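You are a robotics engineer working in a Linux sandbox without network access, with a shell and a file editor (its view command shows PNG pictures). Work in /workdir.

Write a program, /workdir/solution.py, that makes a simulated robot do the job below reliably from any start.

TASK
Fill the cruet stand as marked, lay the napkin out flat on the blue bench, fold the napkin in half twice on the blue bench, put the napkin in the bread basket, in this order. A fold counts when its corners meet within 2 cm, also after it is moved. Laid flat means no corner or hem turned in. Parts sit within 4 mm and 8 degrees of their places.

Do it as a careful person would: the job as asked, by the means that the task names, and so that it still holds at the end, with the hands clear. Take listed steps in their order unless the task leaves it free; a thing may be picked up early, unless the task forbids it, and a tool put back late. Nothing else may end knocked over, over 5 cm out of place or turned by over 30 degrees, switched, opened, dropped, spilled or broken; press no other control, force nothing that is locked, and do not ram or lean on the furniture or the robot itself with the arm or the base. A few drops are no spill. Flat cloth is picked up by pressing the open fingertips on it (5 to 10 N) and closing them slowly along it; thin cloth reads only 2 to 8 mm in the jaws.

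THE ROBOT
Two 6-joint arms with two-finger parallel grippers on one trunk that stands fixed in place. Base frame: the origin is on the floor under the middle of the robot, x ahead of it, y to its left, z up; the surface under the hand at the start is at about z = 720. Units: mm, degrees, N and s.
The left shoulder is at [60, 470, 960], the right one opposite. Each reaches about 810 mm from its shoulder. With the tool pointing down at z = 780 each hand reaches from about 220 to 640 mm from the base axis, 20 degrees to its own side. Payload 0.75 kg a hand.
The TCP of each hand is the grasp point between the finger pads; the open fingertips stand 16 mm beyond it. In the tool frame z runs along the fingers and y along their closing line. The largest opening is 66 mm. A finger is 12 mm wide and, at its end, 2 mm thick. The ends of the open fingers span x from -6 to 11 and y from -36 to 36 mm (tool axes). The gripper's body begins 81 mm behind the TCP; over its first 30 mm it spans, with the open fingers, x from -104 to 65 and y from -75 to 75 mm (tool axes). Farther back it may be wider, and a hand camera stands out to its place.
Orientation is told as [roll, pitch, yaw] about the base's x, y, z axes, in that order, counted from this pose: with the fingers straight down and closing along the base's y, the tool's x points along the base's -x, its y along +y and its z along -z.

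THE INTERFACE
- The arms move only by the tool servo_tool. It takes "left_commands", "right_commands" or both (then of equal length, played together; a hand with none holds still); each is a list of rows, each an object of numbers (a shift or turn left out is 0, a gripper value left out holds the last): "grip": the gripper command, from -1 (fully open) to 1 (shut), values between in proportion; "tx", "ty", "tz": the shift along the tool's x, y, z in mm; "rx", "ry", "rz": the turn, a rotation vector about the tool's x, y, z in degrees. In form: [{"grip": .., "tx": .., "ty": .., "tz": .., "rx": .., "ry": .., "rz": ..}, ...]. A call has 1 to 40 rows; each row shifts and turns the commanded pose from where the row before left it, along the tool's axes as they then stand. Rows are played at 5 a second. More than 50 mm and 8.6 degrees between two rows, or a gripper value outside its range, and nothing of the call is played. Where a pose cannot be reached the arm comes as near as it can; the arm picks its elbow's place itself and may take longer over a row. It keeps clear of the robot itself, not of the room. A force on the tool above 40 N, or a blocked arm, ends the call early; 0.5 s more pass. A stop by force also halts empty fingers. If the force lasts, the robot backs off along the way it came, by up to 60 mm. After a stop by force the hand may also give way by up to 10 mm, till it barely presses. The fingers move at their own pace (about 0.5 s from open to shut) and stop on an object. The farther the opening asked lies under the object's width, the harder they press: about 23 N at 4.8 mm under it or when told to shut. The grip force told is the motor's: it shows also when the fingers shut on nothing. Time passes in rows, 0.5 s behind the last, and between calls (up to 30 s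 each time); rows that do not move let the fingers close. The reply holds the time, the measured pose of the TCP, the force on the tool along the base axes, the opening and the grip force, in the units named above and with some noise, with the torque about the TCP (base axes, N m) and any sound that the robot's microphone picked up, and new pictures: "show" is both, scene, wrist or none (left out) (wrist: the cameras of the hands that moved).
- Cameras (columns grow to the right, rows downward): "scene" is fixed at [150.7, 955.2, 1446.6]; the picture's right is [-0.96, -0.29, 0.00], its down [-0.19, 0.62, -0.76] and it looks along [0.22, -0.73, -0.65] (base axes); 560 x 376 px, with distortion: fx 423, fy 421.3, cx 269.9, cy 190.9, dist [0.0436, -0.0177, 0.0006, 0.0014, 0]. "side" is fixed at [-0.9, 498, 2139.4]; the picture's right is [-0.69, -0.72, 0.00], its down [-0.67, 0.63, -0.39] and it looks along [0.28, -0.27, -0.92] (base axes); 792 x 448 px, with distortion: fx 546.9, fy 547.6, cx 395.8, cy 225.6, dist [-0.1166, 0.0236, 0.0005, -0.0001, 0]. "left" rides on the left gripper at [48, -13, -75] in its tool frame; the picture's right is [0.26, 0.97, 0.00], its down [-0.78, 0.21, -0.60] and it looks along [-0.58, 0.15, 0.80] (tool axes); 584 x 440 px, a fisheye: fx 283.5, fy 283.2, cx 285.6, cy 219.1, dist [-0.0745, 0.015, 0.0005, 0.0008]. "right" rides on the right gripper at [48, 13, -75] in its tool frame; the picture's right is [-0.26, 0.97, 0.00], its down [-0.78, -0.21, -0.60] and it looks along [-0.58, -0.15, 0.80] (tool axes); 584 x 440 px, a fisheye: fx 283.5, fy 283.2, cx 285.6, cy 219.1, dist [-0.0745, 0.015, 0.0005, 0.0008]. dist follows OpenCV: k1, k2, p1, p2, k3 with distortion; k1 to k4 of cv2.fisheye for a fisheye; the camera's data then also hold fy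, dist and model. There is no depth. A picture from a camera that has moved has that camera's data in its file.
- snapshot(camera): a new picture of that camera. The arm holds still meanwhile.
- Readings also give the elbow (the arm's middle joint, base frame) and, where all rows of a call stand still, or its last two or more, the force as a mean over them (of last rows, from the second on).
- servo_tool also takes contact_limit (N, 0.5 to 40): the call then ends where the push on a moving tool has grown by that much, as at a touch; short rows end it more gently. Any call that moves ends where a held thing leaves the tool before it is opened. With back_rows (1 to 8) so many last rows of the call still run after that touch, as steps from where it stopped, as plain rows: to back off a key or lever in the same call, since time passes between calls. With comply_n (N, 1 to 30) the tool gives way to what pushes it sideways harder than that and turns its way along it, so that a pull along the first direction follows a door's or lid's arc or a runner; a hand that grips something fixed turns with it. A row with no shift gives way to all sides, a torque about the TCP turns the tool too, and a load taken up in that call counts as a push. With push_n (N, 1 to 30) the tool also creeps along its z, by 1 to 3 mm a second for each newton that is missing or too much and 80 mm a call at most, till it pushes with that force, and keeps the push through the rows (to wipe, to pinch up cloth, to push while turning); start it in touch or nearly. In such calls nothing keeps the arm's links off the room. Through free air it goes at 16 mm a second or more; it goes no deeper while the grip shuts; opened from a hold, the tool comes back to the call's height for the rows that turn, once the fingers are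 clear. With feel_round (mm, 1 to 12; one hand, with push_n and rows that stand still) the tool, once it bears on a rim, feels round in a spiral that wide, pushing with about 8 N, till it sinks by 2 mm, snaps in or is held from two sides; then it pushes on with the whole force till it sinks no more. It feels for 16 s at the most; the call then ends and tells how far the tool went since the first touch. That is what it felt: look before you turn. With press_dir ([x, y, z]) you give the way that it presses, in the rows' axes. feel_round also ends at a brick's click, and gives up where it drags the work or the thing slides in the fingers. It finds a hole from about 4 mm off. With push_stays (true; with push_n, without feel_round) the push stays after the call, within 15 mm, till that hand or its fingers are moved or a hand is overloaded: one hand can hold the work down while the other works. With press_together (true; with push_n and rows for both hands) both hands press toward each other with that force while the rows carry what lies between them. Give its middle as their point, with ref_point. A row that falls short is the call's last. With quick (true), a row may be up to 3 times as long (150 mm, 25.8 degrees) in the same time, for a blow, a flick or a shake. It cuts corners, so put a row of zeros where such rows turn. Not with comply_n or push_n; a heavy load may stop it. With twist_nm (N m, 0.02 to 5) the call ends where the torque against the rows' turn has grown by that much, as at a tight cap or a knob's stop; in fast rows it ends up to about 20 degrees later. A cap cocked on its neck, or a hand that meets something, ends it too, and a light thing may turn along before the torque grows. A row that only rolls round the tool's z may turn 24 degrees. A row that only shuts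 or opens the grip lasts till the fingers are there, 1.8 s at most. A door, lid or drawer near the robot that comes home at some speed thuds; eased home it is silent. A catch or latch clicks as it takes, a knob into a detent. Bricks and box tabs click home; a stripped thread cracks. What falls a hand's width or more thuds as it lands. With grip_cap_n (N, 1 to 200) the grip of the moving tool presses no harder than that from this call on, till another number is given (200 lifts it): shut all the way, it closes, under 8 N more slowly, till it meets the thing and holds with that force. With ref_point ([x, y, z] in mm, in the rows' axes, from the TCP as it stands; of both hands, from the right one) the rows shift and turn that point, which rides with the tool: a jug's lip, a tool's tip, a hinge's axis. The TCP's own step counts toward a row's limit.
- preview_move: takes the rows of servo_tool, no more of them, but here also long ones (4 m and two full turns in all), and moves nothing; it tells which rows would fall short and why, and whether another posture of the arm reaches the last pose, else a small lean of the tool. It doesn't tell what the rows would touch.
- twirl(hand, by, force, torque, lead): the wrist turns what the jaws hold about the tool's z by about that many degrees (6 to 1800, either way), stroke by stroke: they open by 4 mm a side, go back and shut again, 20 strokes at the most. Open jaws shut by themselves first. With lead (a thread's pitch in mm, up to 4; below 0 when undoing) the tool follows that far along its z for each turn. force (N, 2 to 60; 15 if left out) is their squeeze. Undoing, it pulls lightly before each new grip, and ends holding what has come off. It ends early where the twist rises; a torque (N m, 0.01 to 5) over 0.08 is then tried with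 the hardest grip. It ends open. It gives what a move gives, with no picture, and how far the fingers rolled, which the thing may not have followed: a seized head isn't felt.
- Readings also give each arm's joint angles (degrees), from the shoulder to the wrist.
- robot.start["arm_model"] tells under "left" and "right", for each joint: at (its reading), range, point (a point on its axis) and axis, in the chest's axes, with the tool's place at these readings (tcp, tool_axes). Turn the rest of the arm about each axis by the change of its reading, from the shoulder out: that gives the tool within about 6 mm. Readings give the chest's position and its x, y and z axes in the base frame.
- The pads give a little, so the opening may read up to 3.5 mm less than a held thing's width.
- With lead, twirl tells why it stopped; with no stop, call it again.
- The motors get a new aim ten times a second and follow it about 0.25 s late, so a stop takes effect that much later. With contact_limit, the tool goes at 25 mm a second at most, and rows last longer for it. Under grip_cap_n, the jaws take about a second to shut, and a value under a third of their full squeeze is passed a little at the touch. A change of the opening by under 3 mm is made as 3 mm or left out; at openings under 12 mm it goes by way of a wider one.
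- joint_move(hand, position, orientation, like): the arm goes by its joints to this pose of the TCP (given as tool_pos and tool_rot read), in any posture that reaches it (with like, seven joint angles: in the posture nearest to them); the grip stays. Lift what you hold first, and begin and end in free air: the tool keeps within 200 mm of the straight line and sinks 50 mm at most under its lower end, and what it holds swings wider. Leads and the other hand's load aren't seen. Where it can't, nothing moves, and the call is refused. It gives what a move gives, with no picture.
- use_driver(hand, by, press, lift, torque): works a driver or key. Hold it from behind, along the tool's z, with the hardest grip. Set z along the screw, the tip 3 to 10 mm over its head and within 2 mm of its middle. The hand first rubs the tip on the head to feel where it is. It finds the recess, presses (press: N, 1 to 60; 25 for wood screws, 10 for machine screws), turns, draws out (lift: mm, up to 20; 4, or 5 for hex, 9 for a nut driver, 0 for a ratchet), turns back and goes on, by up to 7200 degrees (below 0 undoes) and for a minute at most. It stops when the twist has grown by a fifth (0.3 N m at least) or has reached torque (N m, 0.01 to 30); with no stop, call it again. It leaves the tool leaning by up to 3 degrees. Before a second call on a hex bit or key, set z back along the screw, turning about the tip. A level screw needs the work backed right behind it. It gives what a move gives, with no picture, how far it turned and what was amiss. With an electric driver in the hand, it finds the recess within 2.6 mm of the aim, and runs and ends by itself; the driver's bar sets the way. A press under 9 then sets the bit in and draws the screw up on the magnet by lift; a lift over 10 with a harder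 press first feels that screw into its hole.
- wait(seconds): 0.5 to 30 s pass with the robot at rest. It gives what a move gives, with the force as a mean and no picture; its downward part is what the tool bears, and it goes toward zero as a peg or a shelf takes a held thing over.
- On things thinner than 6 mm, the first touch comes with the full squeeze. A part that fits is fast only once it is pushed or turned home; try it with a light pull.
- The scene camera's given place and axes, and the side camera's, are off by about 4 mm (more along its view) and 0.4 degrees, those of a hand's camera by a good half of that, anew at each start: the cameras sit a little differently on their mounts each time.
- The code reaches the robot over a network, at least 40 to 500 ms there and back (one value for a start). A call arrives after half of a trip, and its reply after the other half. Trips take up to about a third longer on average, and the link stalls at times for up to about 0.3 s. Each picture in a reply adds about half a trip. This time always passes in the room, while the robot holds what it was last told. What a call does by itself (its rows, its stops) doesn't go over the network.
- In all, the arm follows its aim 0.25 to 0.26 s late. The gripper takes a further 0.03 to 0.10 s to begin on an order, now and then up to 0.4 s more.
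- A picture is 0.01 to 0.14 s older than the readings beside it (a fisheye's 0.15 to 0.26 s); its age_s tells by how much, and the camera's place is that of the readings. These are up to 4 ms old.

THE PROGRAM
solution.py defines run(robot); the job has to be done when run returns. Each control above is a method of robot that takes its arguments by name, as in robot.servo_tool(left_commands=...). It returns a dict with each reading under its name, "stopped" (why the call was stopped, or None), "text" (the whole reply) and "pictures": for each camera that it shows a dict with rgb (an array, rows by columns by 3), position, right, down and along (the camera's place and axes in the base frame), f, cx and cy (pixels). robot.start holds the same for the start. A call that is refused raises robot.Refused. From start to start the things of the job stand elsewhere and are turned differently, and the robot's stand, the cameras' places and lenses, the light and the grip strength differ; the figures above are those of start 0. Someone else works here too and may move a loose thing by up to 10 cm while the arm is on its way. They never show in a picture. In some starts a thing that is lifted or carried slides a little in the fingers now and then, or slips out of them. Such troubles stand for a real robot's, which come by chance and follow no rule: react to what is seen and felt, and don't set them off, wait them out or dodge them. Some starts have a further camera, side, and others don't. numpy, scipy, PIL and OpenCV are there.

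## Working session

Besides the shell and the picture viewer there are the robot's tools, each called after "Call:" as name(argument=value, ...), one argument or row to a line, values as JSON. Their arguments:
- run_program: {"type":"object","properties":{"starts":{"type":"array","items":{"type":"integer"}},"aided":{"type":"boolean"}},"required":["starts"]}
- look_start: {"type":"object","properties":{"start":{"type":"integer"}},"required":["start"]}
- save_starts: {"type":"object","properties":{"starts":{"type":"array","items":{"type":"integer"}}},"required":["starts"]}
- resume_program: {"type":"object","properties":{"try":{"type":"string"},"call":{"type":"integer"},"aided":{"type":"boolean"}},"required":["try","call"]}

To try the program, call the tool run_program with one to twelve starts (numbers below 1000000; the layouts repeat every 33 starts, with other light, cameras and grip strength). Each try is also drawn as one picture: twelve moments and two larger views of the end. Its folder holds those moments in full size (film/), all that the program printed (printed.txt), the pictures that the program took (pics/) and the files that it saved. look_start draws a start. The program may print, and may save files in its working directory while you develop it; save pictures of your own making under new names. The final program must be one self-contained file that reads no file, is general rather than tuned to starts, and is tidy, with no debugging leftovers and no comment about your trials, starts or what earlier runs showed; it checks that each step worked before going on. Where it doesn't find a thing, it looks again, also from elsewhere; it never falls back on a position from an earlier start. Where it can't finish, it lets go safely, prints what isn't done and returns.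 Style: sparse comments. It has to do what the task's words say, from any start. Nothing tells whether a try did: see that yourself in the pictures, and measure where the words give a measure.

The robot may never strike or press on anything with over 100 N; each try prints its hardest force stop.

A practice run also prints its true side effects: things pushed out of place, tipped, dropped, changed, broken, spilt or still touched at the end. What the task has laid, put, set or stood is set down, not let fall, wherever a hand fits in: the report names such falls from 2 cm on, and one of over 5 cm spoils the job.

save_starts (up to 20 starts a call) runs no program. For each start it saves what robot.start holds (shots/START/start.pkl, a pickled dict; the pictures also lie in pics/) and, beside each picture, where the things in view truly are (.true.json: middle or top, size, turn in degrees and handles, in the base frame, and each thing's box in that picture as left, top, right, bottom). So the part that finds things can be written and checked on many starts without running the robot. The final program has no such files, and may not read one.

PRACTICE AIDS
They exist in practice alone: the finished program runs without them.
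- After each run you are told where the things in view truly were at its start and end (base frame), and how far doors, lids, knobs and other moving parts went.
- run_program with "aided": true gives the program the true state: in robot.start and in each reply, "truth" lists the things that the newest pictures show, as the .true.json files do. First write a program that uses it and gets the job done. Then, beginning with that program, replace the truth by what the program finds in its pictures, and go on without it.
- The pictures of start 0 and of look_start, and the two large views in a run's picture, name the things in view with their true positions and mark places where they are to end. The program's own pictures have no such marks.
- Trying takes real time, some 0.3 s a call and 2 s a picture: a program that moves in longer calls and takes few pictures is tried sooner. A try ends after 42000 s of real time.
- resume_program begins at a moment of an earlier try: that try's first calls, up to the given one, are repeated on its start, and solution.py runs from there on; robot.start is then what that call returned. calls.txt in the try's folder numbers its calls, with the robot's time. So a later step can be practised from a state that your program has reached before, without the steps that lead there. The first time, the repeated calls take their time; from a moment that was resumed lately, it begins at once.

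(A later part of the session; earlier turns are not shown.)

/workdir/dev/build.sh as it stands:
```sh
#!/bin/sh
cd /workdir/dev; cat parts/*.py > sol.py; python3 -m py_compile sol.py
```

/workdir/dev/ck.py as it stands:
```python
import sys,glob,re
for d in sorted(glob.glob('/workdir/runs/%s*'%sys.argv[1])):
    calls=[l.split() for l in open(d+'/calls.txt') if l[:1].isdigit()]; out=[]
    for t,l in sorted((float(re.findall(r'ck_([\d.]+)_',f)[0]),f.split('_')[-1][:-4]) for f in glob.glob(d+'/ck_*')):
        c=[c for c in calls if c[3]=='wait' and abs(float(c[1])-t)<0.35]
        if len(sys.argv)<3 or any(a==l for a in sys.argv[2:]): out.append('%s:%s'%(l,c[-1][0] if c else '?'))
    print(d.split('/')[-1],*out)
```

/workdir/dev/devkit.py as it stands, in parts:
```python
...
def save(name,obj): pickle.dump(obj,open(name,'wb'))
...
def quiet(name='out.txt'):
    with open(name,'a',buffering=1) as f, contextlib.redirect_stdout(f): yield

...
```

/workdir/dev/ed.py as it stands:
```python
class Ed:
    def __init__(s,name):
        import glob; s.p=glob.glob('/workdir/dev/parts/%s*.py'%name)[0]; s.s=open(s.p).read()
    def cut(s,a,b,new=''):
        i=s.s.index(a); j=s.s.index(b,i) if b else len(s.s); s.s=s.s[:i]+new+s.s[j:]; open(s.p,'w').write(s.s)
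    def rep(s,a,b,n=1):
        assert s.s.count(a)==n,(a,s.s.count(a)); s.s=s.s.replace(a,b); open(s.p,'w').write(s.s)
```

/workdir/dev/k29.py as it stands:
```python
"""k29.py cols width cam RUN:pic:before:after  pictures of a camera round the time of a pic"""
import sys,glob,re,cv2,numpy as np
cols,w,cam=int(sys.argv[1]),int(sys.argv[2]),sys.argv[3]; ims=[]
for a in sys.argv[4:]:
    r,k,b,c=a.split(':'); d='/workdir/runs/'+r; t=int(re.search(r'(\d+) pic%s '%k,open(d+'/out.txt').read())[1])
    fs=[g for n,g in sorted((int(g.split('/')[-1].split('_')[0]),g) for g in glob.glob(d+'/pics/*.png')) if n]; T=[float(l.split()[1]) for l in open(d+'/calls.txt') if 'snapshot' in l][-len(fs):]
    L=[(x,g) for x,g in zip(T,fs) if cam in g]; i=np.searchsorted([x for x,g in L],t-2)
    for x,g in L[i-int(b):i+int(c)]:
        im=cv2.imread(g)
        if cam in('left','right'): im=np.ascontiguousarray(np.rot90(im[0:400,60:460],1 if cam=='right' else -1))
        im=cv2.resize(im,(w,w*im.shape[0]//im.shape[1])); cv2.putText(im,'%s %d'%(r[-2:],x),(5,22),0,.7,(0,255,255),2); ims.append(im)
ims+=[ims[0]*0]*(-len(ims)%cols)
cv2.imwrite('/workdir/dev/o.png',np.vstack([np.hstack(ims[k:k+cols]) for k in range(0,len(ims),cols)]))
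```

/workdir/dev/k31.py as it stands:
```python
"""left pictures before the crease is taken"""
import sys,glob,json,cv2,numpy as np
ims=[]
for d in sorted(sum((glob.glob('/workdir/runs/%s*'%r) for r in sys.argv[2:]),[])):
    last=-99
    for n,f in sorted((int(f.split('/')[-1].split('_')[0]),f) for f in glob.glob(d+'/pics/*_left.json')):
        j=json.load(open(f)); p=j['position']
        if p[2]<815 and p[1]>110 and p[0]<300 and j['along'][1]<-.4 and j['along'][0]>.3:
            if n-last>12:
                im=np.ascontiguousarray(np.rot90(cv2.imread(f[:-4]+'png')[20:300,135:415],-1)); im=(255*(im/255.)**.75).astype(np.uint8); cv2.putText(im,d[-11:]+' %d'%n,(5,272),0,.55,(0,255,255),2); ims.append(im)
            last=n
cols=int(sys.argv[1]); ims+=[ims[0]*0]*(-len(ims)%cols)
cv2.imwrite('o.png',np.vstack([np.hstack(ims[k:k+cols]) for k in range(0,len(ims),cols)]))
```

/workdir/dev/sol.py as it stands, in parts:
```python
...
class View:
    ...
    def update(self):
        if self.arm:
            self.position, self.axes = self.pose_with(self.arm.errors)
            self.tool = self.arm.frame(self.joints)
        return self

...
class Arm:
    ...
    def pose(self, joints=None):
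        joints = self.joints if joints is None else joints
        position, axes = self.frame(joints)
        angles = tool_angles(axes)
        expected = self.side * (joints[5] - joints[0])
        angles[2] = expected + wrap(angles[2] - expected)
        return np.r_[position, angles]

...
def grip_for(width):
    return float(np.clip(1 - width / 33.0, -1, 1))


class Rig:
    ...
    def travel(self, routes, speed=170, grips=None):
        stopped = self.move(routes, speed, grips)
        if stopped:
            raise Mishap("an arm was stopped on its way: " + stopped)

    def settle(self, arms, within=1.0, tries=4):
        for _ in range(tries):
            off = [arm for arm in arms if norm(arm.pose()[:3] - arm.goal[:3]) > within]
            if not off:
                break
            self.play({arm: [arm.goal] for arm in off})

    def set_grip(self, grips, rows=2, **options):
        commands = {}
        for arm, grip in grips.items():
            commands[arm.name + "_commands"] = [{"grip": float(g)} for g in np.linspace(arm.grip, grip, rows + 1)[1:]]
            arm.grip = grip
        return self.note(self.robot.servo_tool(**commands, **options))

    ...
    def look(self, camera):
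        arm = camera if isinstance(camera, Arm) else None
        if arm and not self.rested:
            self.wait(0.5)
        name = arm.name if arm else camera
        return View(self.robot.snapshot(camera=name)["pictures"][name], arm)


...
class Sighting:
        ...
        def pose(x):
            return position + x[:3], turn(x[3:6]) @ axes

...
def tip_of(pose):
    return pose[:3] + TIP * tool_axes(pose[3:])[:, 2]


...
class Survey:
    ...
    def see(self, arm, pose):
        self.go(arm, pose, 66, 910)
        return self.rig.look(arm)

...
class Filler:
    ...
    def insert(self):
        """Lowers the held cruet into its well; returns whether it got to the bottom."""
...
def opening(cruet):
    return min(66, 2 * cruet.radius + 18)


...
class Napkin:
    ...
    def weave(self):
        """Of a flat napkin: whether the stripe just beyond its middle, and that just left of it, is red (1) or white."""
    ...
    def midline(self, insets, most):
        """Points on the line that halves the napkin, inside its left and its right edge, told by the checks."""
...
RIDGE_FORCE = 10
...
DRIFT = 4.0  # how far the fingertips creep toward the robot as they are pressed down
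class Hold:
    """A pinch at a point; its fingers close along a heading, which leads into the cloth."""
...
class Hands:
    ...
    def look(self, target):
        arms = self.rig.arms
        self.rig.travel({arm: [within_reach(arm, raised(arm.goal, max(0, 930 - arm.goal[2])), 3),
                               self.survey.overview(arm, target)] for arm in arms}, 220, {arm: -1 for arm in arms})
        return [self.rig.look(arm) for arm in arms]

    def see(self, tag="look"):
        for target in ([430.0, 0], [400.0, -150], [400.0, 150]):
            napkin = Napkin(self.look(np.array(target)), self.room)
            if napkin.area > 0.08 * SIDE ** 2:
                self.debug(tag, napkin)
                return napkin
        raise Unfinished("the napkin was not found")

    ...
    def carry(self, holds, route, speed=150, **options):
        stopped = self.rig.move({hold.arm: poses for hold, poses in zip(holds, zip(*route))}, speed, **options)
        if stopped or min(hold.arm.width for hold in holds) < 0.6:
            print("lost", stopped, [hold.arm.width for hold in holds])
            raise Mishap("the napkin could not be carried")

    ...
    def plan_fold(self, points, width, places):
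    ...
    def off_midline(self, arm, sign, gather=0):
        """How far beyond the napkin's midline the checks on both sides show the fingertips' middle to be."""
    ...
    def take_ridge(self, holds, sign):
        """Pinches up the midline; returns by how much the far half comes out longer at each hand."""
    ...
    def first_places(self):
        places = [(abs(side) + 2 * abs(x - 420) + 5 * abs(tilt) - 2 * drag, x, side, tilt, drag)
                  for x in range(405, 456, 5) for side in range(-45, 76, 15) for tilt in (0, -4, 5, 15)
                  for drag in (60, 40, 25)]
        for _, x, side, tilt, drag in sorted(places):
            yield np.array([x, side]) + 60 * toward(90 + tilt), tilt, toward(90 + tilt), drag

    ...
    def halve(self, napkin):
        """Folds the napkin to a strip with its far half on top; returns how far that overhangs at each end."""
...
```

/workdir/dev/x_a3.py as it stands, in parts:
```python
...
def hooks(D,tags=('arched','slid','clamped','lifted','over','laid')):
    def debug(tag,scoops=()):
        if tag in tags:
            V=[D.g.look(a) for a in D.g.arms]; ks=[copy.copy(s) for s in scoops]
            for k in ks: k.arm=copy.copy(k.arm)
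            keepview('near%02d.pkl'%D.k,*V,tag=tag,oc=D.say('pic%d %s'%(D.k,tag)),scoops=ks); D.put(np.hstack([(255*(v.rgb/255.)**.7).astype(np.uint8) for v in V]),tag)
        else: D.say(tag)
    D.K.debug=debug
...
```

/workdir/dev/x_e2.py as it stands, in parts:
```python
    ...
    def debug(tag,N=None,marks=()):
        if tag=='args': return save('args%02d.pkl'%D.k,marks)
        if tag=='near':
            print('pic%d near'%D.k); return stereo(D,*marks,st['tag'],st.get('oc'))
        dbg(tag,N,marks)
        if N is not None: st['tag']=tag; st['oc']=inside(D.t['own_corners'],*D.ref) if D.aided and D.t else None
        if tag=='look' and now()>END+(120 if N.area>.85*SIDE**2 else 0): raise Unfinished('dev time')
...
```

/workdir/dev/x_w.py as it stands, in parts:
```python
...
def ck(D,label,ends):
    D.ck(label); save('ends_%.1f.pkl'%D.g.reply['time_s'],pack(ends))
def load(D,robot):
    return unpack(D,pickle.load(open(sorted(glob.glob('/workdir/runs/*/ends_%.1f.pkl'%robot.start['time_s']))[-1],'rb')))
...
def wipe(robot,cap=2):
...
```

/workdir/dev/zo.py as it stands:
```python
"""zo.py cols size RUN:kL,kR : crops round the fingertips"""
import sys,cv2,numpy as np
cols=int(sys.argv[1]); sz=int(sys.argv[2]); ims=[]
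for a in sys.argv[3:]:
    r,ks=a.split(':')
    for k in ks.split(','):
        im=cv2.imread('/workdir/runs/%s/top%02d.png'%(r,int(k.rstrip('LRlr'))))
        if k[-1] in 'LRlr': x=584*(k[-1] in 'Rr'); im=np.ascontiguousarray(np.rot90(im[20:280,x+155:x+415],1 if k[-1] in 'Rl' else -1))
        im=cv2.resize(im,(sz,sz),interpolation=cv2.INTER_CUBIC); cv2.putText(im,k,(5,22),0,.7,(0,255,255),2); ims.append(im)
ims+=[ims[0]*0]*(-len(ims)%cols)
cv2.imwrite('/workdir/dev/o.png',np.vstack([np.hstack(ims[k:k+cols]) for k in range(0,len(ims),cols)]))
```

View /workdir/dev/o2.png

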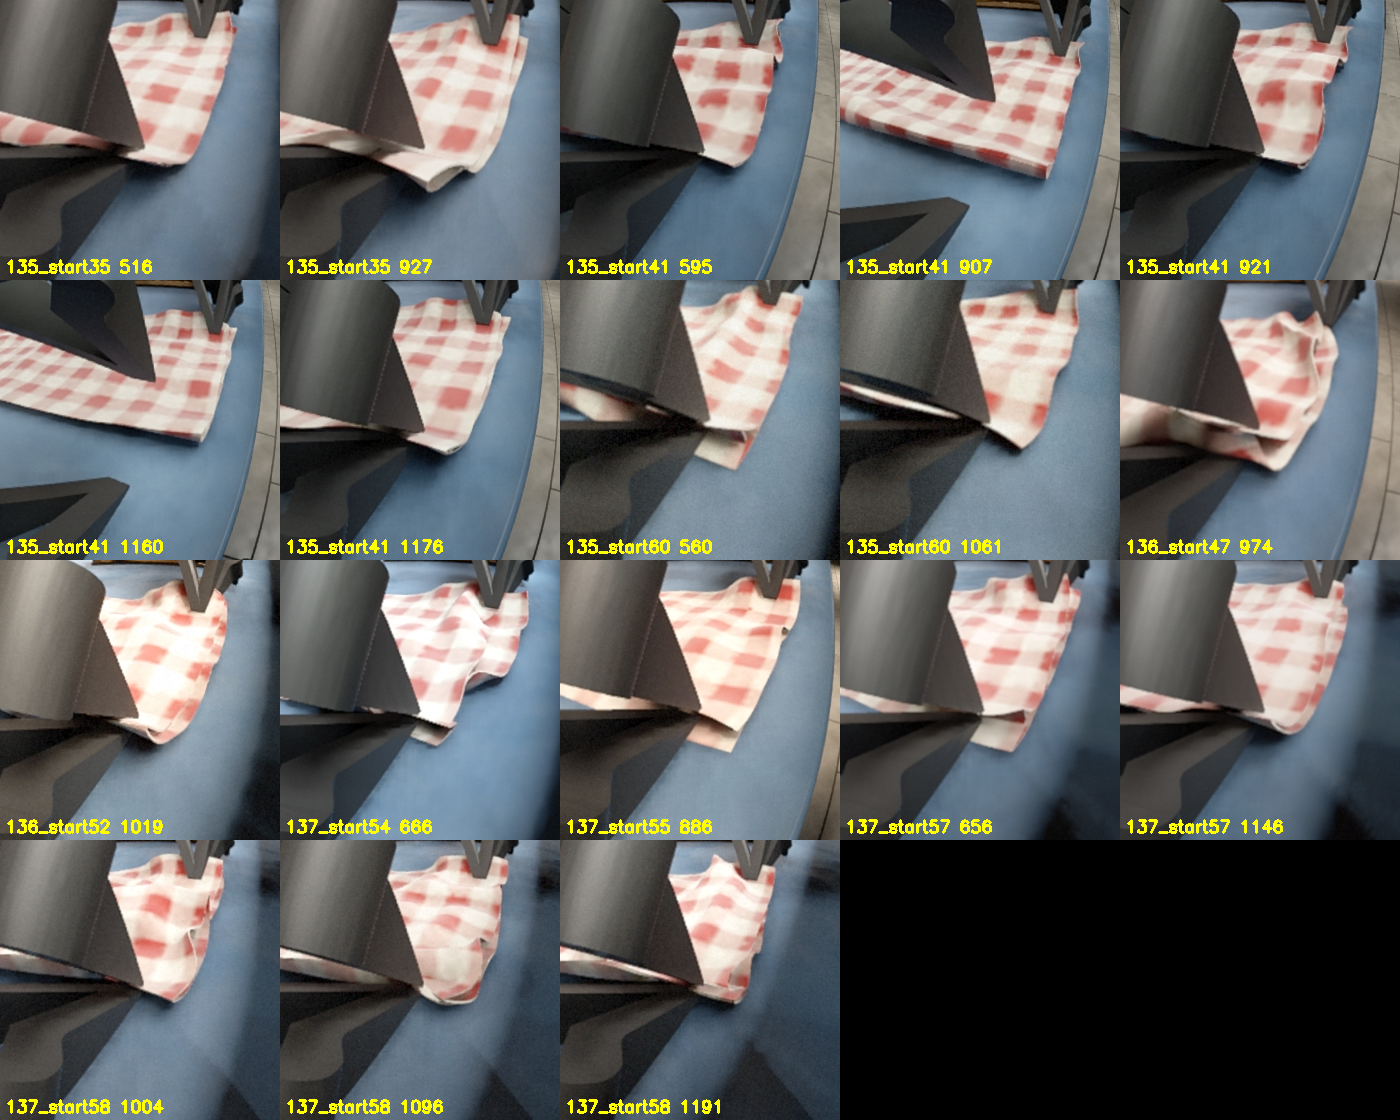

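View /workdir/dev/o.png

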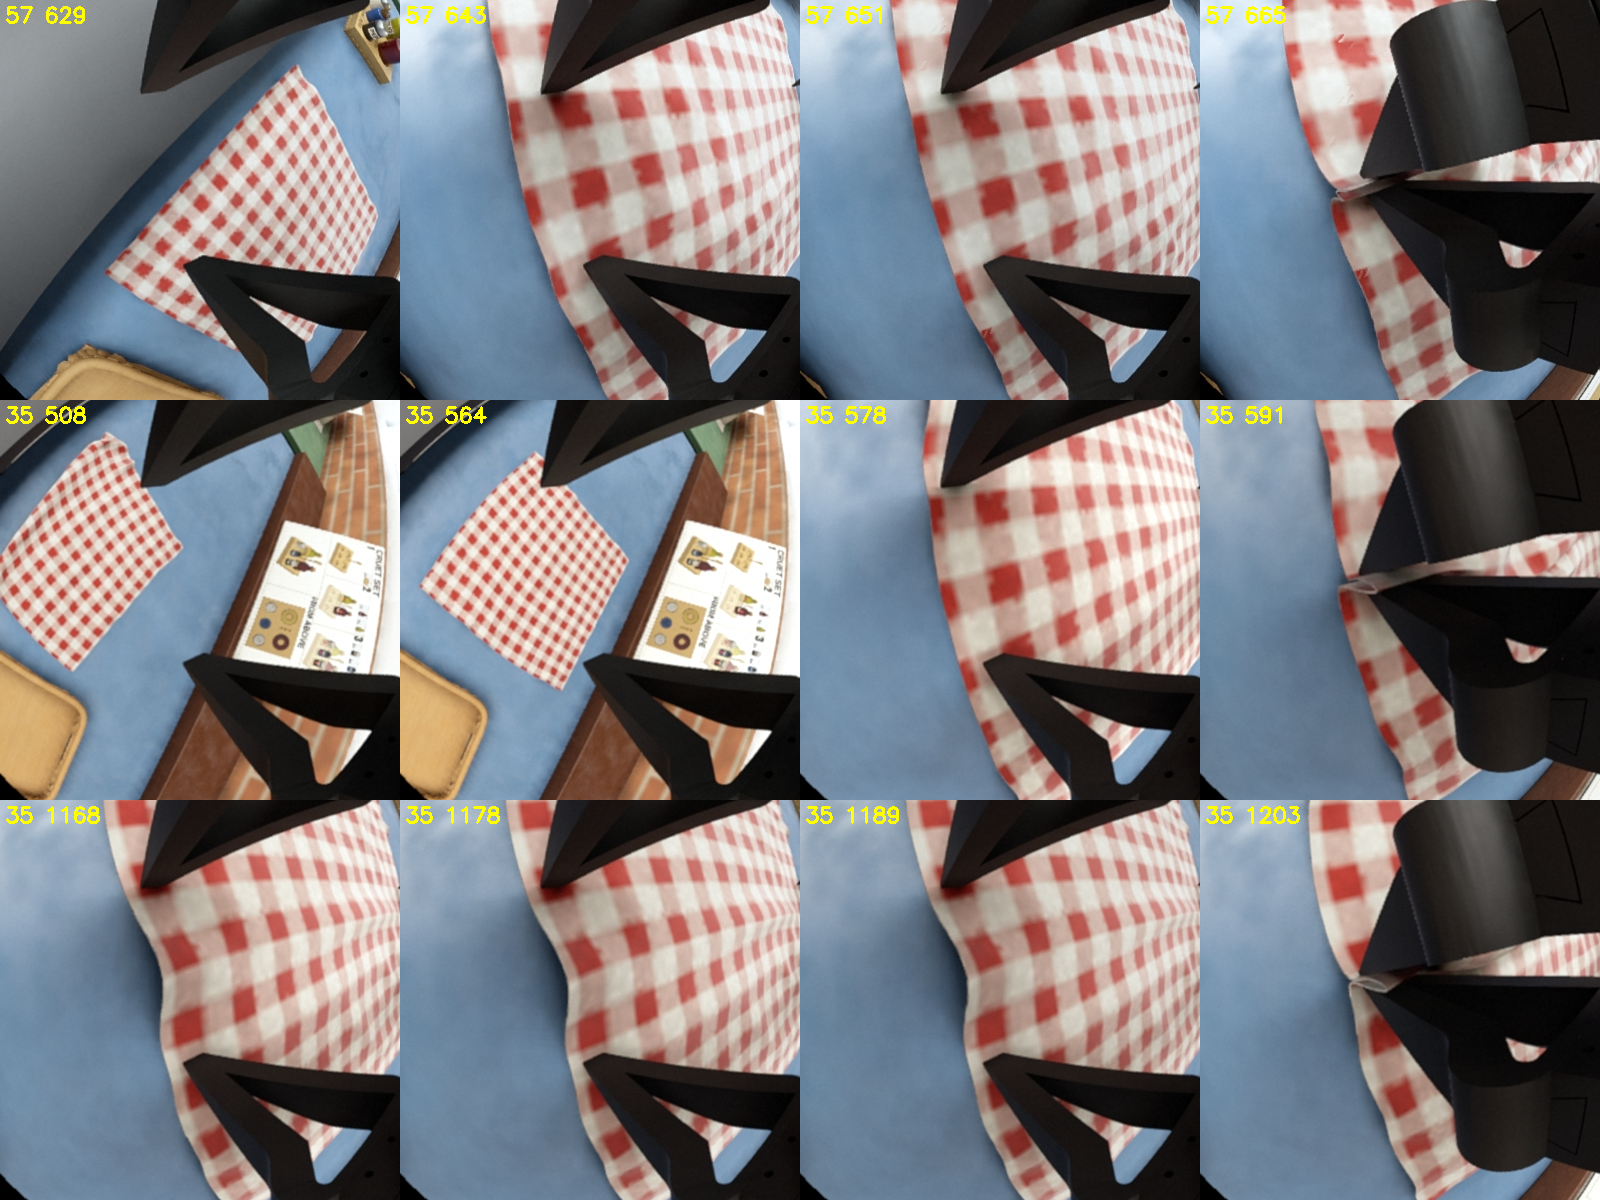

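```bash
cd /workdir/dev
cat >> x_w.py <<'EOF'
def save_fold(D,label,holds,route):
    D.ck(label); save('ends_%.1f.pkl'%D.g.reply['time_s'],([{k:v for k,v in h.__dict__.items() if k!='arm'} for h in holds],route))
def load_fold(D,robot):
    hs,route=pickle.load(open(sorted(glob.glob('/workdir/runs/*/ends_%.1f.pkl'%robot.start['time_s']))[-1],'rb')); holds=[]
    for a,d in zip(D.g.arms,hs): h=Hold.__new__(Hold); h.__dict__.update(d); h.arm=a; holds.append(h)
    return holds,route
def laid(D,robot):
    g,H,K=D.g,D.H,D.K
    if D.label.startswith('look'):
        N=H.see(); holds,route=H.plan_fold(N.midline([HEM,HEM+7],14)+[DRIFT,0],66,H.first_places()); H.take_ridge(holds,N.weave()[0])
        H.carry(holds,route[:2],80); H.carry(holds,route[2:7],120); g.settle(g.arms,3,2); K.debug('start'); save_fold(D,'start1',holds,route)
    else: holds,route=load_fold(D,robot)
    if D.label=='start1':
        H.carry(holds,route[7:10],90); g.settle(g.arms,2,2); K.debug('laid'); save_fold(D,'laid1',holds,route)
    return holds,route
def release0(robot):
    D=Dev(robot); hooks(D,('start','laid','open','swept','up')); g,K=D.g,D.K; arms=g.arms
    with quiet():
        holds,route=laid(D,robot); print([tip_of(a.pose()) for a in arms])
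        g.set_grip({a:grip_for(22) for a in arms},2); K.debug('open')
        g.travel(dict(zip(arms,zip(*route[10:11]))),80); K.debug('swept'); print([tip_of(a.pose()) for a in arms])
        g.travel(dict(zip(arms,zip(*route[11:]))),80); K.debug('up'); D.H.see('fold1')
EOF
cat > ../solution.py <<'EOF'
import sys; sys.path.insert(0,'/workdir/dev')
from x_w import *
def run(robot): release0(robot)
EOF
```

```text
(no output)
```

Call:
resume_program(
  try="137_start57",
  call=468,
  aided=true,
)

```text
start 57: the program ran to its end; ended at 680 s after 78 calls; force stops 0; side effects: cs basket was pushed out of place; picture: runs/140_start57/film.png
truly, at the start (base frame, mm): cruet stand middle [310.0, 429.0, 798.0], turned -79.0 degrees; oil flask middle [583.0, 368.0, 783.0], turned -14.0 degrees; vinegar flask middle [528.0, 150.0, 783.0], turned 104.0 degrees; salt shaker middle [391.0, 595.0, 752.0], turned -174.0 degrees; pepper shaker middle [608.0, 289.0, 752.0], turned -12.0 degrees; toothpick pot middle [489.0, 459.0, 753.0], turned 44.0 degrees; napkin middle [383.0, 69.0, 743.0], its own corners [[336.0, 69.0, 721.0], [389.0, -36.0, 723.0], [382.0, 26.0, 774.0], [378.0, 215.0, 721.0]], 21% lying open; blue bench top [390.0, 110.0, 720.0], turned -90.0 degrees; bread basket top [305.0, -210.0, 726.0], turned -90.0 degrees; bread basket middle [305.0, -210.0, 735.0], turned -90.0 degrees
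truly, at the end (base frame, mm): cruet stand middle [309.0, 430.0, 798.0], turned -78.0 degrees; oil flask middle [327.0, 477.0, 791.0], turned -41.0 degrees; vinegar flask middle [345.0, 395.0, 791.0], turned -157.0 degrees; salt shaker middle [263.0, 479.0, 760.0], turned 118.0 degrees; pepper shaker middle [285.0, 369.0, 760.0], turned 22.0 degrees; toothpick pot middle [273.0, 422.0, 761.0], turned 73.0 degrees; napkin middle [403.0, 1.0, 723.0], its own corners [[233.0, -72.0, 721.0], [240.0, -74.0, 725.0], [571.0, -78.0, 721.0], [571.0, -77.0, 721.0]], 48% lying open; blue bench top [390.0, 110.0, 720.0], turned -90.0 degrees; bread basket top [383.0, -369.0, 726.0], turned -89.0 degrees; bread basket middle [383.0, -369.0, 735.0], turned -89.0 degrees
```

```bash
cd /workdir/dev; cut -c1-200 ../runs/140_start57/out.txt | tail -18; python3 ck.py 140_start57; python3 zo.py 5 340 140_start57:1l,2l,3l,4l,5l,1R,2R,3R,4R,5R
```

```text
 603 pic0 look [[230, -173, 1], [561, -168, 4], [566, 157, 1], [241, 162, 6]] 0.96 top 9 shear -1.3 328 331
   seen 1.005 [334. 323. 330. 337.] 0.8 [2. 3. 4. 3.] [3. 5.] [13, 14, 15, 12] 
midline [2.3 0.2] [1.4 1.6]
fold (array([415.,  60.]), 0, array([0., 1.]), 60) [(90, 0), (90, 0)]
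off 0 [2.1 1.5] off 0 [2.8 2.8] off 0 [-2.3 -2.3] off 0 [-3.6 -2.6] off 0 [ 0.5 -0.1] off 0 [0.2 0.6] pinch [2.3, 2.3]
off 30 [-1.3  0.8] off 30 [-2.9  1.8] overhangs [0.5 1.2]
 658 pic1 start [[238, -119, 12], [249, -152, 16], [576, -148, 28], [572, -136, 24]] 0.11 top 173 gaps [35, 12]
 665 pic2 laid [[232, -69, 1], [239, -71, 5], [570, -82, 1], [570, -80, 1]] 0.46 top 40 gaps [8, 2]
[array([560.6,  59. , 733.2]), array([269.4,  61.1, 731.5])]
 668 pic3 open [[232, -69, 1], [239, -72, 5], [570, -82, 1], [570, -81, 1]] 0.47 top 35 gaps [8, 1]
 671 pic4 swept [[232, -69, 1], [239, -72, 5], [570, -82, 1], [570, -81, 1]] 0.48 top 21 gaps [8, 1]
[array([561.1,  85.4, 731.3]), array([269.9,  86. , 733.1])]
 674 pic5 up [[232, -69, 1], [239, -72, 5], [570, -82, 1], [570, -81, 1]] 0.48 top 22 gaps [8, 1]
 678 pic6 fold1 [[232, -69, 1], [239, -72, 5], [570, -82, 1], [570, -81, 1]] 0.48 top 22 gaps [8, 1]
   seen 0.493 [340. 167. 332. 153.]  [5. 7. 1. 1.] [5. 5.] [14, 16, 11, 15] [157. 166.]
140_start57 look.0:475 start1:518 laid1:525 fold1.6:546
```

View /workdir/dev/o.png

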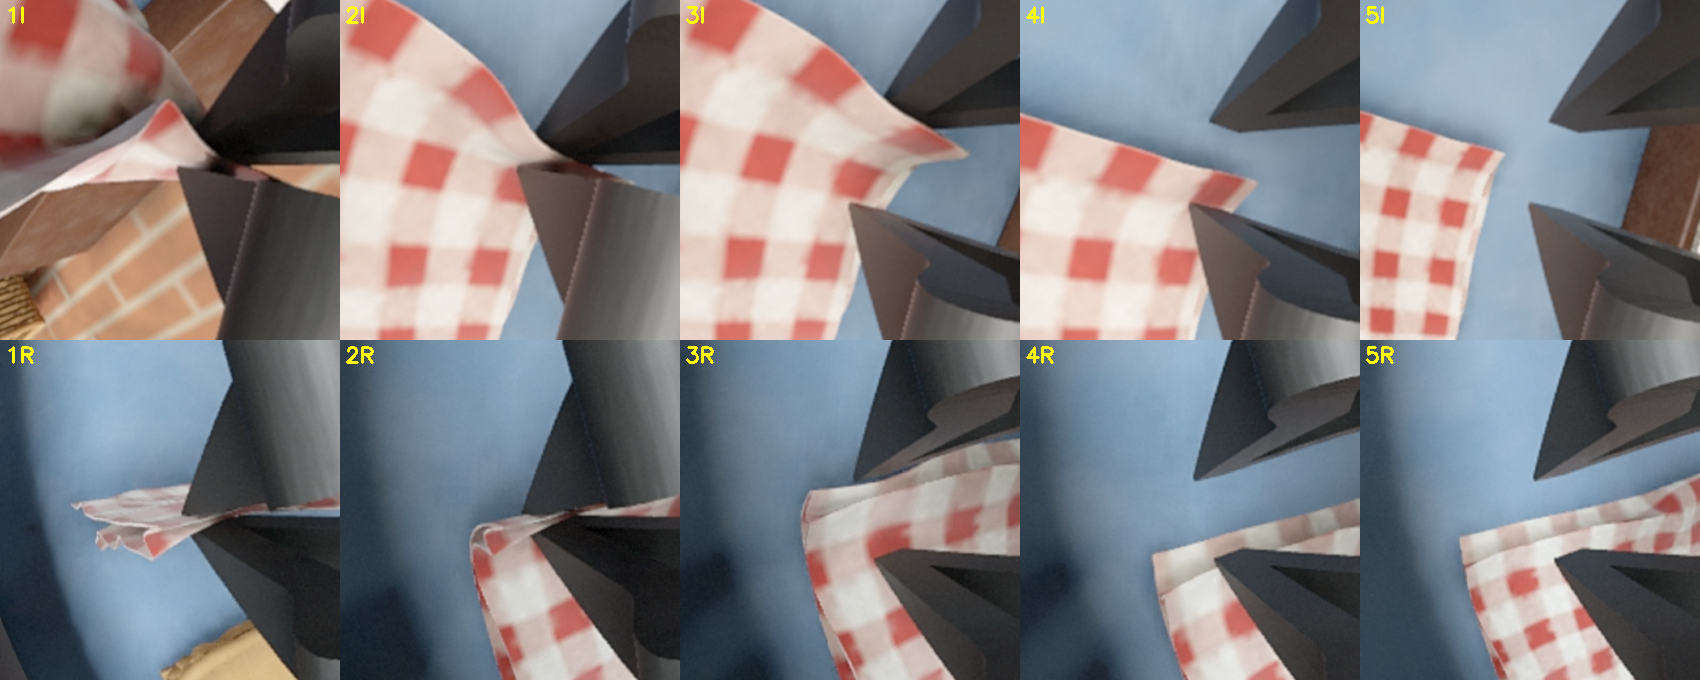

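```bash
cd /workdir/dev
python3 - <<'EOF'
from ed import Ed
e=Ed('70')
e.rep("RIDGE_FORCE = 10\n","RIDGE, RIDGE_FORCE = 38.0, 10\n")
e.rep("self.off_midline(arm, sign, 30)","self.off_midline(arm, sign, RIDGE / 2 - 3)")
e.rep("both_ways, 66)","both_ways, RIDGE)")
e.rep("+ [DRIFT, 0], 66, self.first_places())","+ [DRIFT, 0], RIDGE, self.first_places())")
EOF
bash build.sh
cat >> x_w.py <<'EOF'
def ridge(robot,width=38):
    sol.RIDGE=width
    D=Dev(robot); hooks(D,('pinched','laid','up')); g,K,H=D.g,D.K,D.H; dbg=H.debug
    H.debug=lambda tag,N=None,marks=(): dbg(tag,N,marks) if N is not None else K.debug(tag)
    with quiet():
        H.halve(H.see()); K.debug('up'); H.see('fold1')
EOF
cat > ../solution.py <<'EOF'
import sys; sys.path.insert(0,'/workdir/dev')
from x_w import *
def run(robot): ridge(robot)
EOF
```

```text
(no output)
```

Call:
resume_program(
  try="140_start57",
  call=475,
  aided=true,
)

```text
start 57: the program ran to its end; ended at 660 s after 51 calls; force stops 0; side effects: cs basket was pushed out of place; picture: runs/141_start57/film.png
truly, at the start (base frame, mm): cruet stand middle [310.0, 429.0, 798.0], turned -79.0 degrees; oil flask middle [583.0, 368.0, 783.0], turned -14.0 degrees; vinegar flask middle [528.0, 150.0, 783.0], turned 104.0 degrees; salt shaker middle [391.0, 595.0, 752.0], turned -174.0 degrees; pepper shaker middle [608.0, 289.0, 752.0], turned -12.0 degrees; toothpick pot middle [489.0, 459.0, 753.0], turned 44.0 degrees; napkin middle [383.0, 69.0, 743.0], its own corners [[336.0, 69.0, 721.0], [389.0, -36.0, 723.0], [382.0, 26.0, 774.0], [378.0, 215.0, 721.0]], 21% lying open; blue bench top [390.0, 110.0, 720.0], turned -90.0 degrees; bread basket top [305.0, -210.0, 726.0], turned -90.0 degrees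; bread basket middle [305.0, -210.0, 735.0], turned -90.0 degrees
truly, at the end (base frame, mm): cruet stand middle [309.0, 430.0, 798.0], turned -78.0 degrees; oil flask middle [327.0, 477.0, 791.0], turned -41.0 degrees; vinegar flask middle [345.0, 395.0, 791.0], turned -157.0 degrees; salt shaker middle [263.0, 479.0, 760.0], turned 118.0 degrees; pepper shaker middle [285.0, 369.0, 760.0], turned 22.0 degrees; toothpick pot middle [273.0, 422.0, 761.0], turned 73.0 degrees; napkin middle [411.0, 7.0, 723.0], its own corners [[239.0, -67.0, 721.0], [249.0, -69.0, 725.0], [579.0, -71.0, 721.0], [578.0, -72.0, 721.0]], 49% lying open; blue bench top [390.0, 110.0, 720.0], turned -90.0 degrees; bread basket top [383.0, -369.0, 726.0], turned -89.0 degrees; bread basket middle [383.0, -369.0, 735.0], turned -89.0 degrees
```

```bash
cd /workdir/dev; cut -c1-200 ../runs/141_start57/out.txt | tail -18; python3 ck.py 141_start57; python3 zo.py 4 400 141_start57:1l,2l,3l,4,1R,2R,3R
```

```text
 608 pic0 look [[230, -173, 1], [561, -168, 4], [566, 157, 1], [241, 162, 6]] 0.96 top 9 shear -1.3 328 331
   seen 1.005 [334. 323. 330. 337.] 0.8 [2. 3. 4. 2.] [3. 5.] [12, 16, 17, 13] 
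midline [2.3 0.3] [1.4 1.6]
fold (array([420.,  75.]), 0, array([0., 1.]), 60) [(90, 0), (90, 0)]
off 0 [1.5 0.4] off 0 [1.  2.1] pinch [1.8, 1.6]
off 16.0 [-0.8  0.3] off 16.0 [-1.   2.6] overhangs [ 0.5 -1.6]
 633 pic1 pinched [[247, -175, 1], [546, -172, 4], [555, 160, 1], [258, 161, 5]] 0.9 top 18 shear -1.9 298 334
[1.8, 1.6]
 643 start [[242, -118, 12], [255, -151, 17], [582, -151, 31], [577, -139, 25]] 0.13 top 181 gaps [36, 14]
OFF left 647.1 [562.6  78.  746.2 -11.3 -14.1   1.4] [ 5.4 -1.8  8.6 -0.7 -0.7  0.2] 6 left joints allow a turn about the tool's z of: [210.0, -130.0] / right joints allow a turn about the tool's z of
 648 pic2 laid [[240, -68, 1], [250, -70, 5], [580, -78, 1], [579, -80, 1]] 0.49 top 33 gaps [10, 2]
 654 pic3 up [[238, -65, 1], [248, -67, 5], [578, -76, 1], [577, -77, 1]] 0.49 top 14 gaps [10, 1]
 658 pic4 fold1 [[238, -65, 1], [248, -67, 5], [578, -76, 1], [577, -77, 1]] 0.49 top 14 gaps [10, 1]
   seen 0.503 [343. 164. 330. 162.]  [4. 7. 1. 1.] [4. 5.] [13, 18, 14, 12] [162. 167.]
141_start57 look.0:482 fold1.4:526
```

View /workdir/dev/o.png

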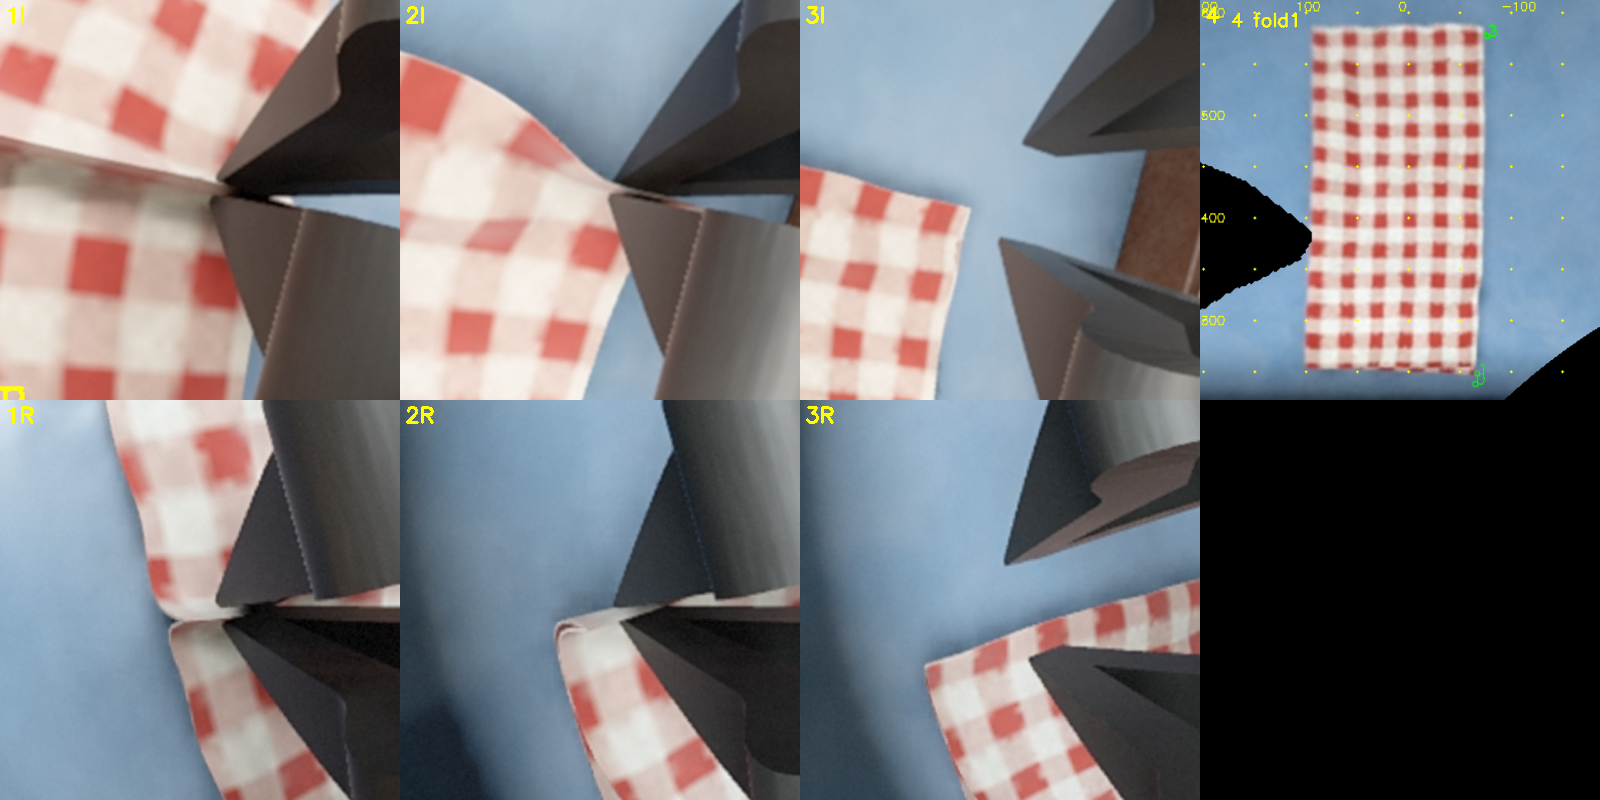

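```bash
cd /workdir/dev
cat > ../solution.py <<'EOF'
import sys; sys.path.insert(0,'/workdir/dev')
from x_w import *
def run(robot): wipe(robot)
EOF
```

```text
(no output)
```

Call:
resume_program(
  try="141_start57",
  call=526,
  aided=true,
)

```text
start 57: the program ran to its end; ended at 766 s after 107 calls; force stops 0; side effects: cs basket was pushed out of place; picture: runs/142_start57/film.png
truly, at the start (base frame, mm): cruet stand middle [310.0, 429.0, 798.0], turned -79.0 degrees; oil flask middle [583.0, 368.0, 783.0], turned -14.0 degrees; vinegar flask middle [528.0, 150.0, 783.0], turned 104.0 degrees; salt shaker middle [391.0, 595.0, 752.0], turned -174.0 degrees; pepper shaker middle [608.0, 289.0, 752.0], turned -12.0 degrees; toothpick pot middle [489.0, 459.0, 753.0], turned 44.0 degrees; napkin middle [383.0, 69.0, 743.0], its own corners [[336.0, 69.0, 721.0], [389.0, -36.0, 723.0], [382.0, 26.0, 774.0], [378.0, 215.0, 721.0]], 21% lying open; blue bench top [390.0, 110.0, 720.0], turned -90.0 degrees; bread basket top [305.0, -210.0, 726.0], turned -90.0 degrees; bread basket middle [305.0, -210.0, 735.0], turned -90.0 degrees
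truly, at the end (base frame, mm): cruet stand middle [309.0, 430.0, 798.0], turned -78.0 degrees; oil flask middle [327.0, 477.0, 791.0], turned -41.0 degrees; vinegar flask middle [345.0, 395.0, 791.0], turned -157.0 degrees; salt shaker middle [263.0, 479.0, 760.0], turned 118.0 degrees; pepper shaker middle [285.0, 369.0, 760.0], turned 22.0 degrees; toothpick pot middle [273.0, 422.0, 761.0], turned 73.0 degrees; napkin middle [408.0, 5.0, 723.0], its own corners [[246.0, -70.0, 732.0], [261.0, -71.0, 735.0], [576.0, -72.0, 722.0], [574.0, -74.0, 721.0]], 48% lying open; blue bench top [390.0, 110.0, 720.0], turned -90.0 degrees; bread basket top [383.0, -369.0, 726.0], turned -89.0 degrees; bread basket middle [383.0, -369.0, 735.0], turned -89.0 degrees
```

```bash
cd /workdir/dev; cut -c1-150 ../runs/142_start57/out.txt | tail -52; python3 ck.py 142_start57; python3 zo.py 4 400 142_start57:1R,3L,4L,4R,5L,6L,6R,7L,7R,8L,8R,9
```

```text
 663 pic0 fold1 [[238, -65, 1], [248, -67, 5], [578, -76, 1], [577, -77, 1]] 0.49 top 14 gaps [10, 1]
   seen 0.502 [341. 164. 330. 162.]  [4. 7. 1. 1.] [4. 4.] [12, 18, 14, 9] [162. 167.]
corner [ 2.  -0.5]
 677 arched [[258, -69, 1], [267, -71, 2], [576, -76, 1], [575, -77, 1]] 0.47 top 19 gaps [9, 1]
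mouth [18.3 -5.   3. ] 63.31065531814736 5.957839269492059
[-0.8, 0.7, 0.4] [-0.2, 0.2, 2.2] [-0.8, 0.8, 0.1] [-0.7, 0.5, 0.7] [-1.7, 0.6, 0.8] [-1.9, 0.5, 0.7] [-0.8, -0.1, 1.1] [0.3, 0.5, 1.4] [-1.0, 0.7, 1.
 692 slid [[244, -63, 1], [252, -57, 22], [575, -77, 1], [574, -78, 1]] 0.47 top 25 gaps [23, 1]
clamp 0.0 [27.3 22.8  2.9]
 700 pic1 clamped [[257, -66, 7], [273, -56, 3], [573, -78, 1], [572, -79, 1]] 0.48 top 13 gaps [19, 1]
corner [ 2. 22.]
under 0.5950413223140496
 703 pic2 lifted [[252, -67, 13], [265, -60, 17], [573, -78, 1], [572, -79, 1]] 0.48 top 17 gaps [15, 1]
took False
left 7.734792360205532 span 131.84543123583083
 727 pic3 over [[245, -68, 12], [260, -69, 15], [574, -78, 1], [572, -79, 1]] 0.49 top 15 gaps [15, 2]
corner [-1.   0.5]
corner [ 6. -2.]
tips [array([ -6.3, -20.5, -22.9]), array([ -3. , -11.7, -10.7])]
 732 pic4 laid [[245, -68, 12], [260, -69, 15], [574, -77, 1], [572, -78, 1]] 0.48 top 15 gaps [15, 2]
    down [24.1 14.7  4.7] 27.6 0.0 None
 732 down [[245, -68, 12], [260, -69, 15], [574, -77, 1], [573, -78, 1]] 0.48 top 15 gaps [15, 1]
    cap [27.6 23.9 13.1] 0.0 25.6 None
 734 cap [[245, -68, 12], [260, -69, 15], [575, -76, 2], [573, -78, 1]] 0.48 top 15 gaps [15, 2]
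    w [26.7 16.1 12.5] 0.0 25.2 None
 735 w [[245, -68, 12], [260, -69, 15], [575, -76, 2], [573, -78, 1]] 0.48 top 15 gaps [15, 2]
    w [29.  10.3 13.4] 0.0 26.1 None
 736 w [[245, -68, 12], [260, -69, 15], [575, -76, 2], [573, -78, 1]] 0.48 top 15 gaps [15, 2]
    w [28.2  4.9 12.7] 0.0 26.1 None
 737 w [[245, -68, 12], [260, -69, 15], [575, -76, 2], [573, -78, 1]] 0.48 top 15 gaps [15, 2]
    w [28.2 -1.4 13. ] 0.0 26.0 None
 738 w [[245, -68, 12], [260, -69, 15], [575, -76, 2], [573, -78, 1]] 0.48 top 15 gaps [15, 2]
    w [29.3 -7.  12.6] 0.0 26.1 None
 739 w [[245, -68, 12], [260, -69, 15], [575, -76, 2], [573, -78, 1]] 0.48 top 15 gaps [15, 2]
    w [ 29.6 -13.1  13. ] 0.0 25.5 None
 739 w [[245, -68, 12], [260, -69, 15], [575, -76, 2], [573, -78, 1]] 0.48 top 15 gaps [15, 2]
    w [ 28.8 -19.7  11.8] 0.0 25.5 None
 740 w [[245, -68, 12], [260, -69, 15], [575, -76, 2], [573, -78, 1]] 0.48 top 15 gaps [15, 2]
 741 pic5 wiped [[245, -68, 12], [260, -69, 15], [575, -76, 2], [573, -78, 1]] 0.48 top 15 gaps [15, 2]
 747 pic6 laid [[245, -68, 12], [260, -69, 15], [575, -76, 2], [573, -78, 1]] 0.48 top 15 gaps [15, 2]
 764 pic7 fold2 [[245, -68, 12], [260, -69, 15], [575, -76, 2], [573, -78, 1]] 0.48 top 15 gaps [15, 2]
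   seen 0.499 [336. 163. 334. 162.]  [8. 5. 1. 3.] [5. 3.] [21, 16, 14, 12] 
142_start57 fold1.0:533 taut:581 over:591 fold2.7:633Traceback (most recent call last):
  File "/workdir/dev/zo.py", line 9, in <module>
    im=cv2.resize(im,(sz,sz),interpolation=cv2.INTER_CUBIC); cv2.putText(im,k,(5,22),0,.7,(0,255,255),2); ims.append(im)
cv2.error: OpenCV(4.12.0) /io/opencv/modules/imgproc/src/resize.cpp:4208: error: (-215:Assertion failed) !ssize.empty() in function 'resize'
```

View /workdir/dev/o.png

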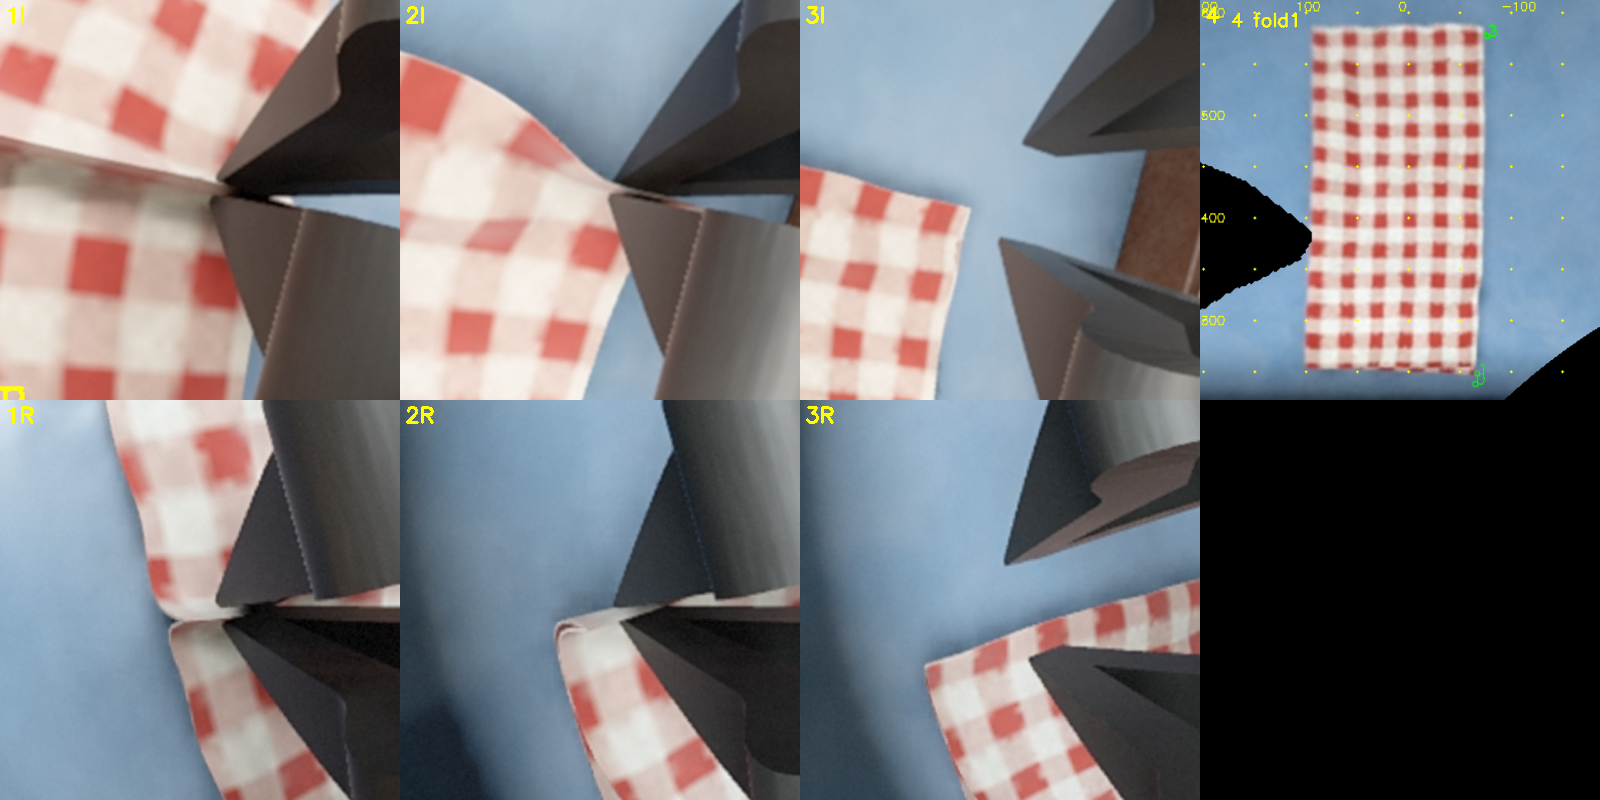

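```bash
cd /workdir/dev; python3 k29.py 4 420 right 142_start57:1:3:1; grep -a "under \[\[" ../runs/142_start57/out.txt | cut -c130-300
```

```text
, 1.4] [-1.0, 0.7, 1.4]  688 under [[266, -71, 1], [268, -70, 8], [576, -76, 1], [575, -77, 1]] 0.46 top 23 gaps [7, 1]
```

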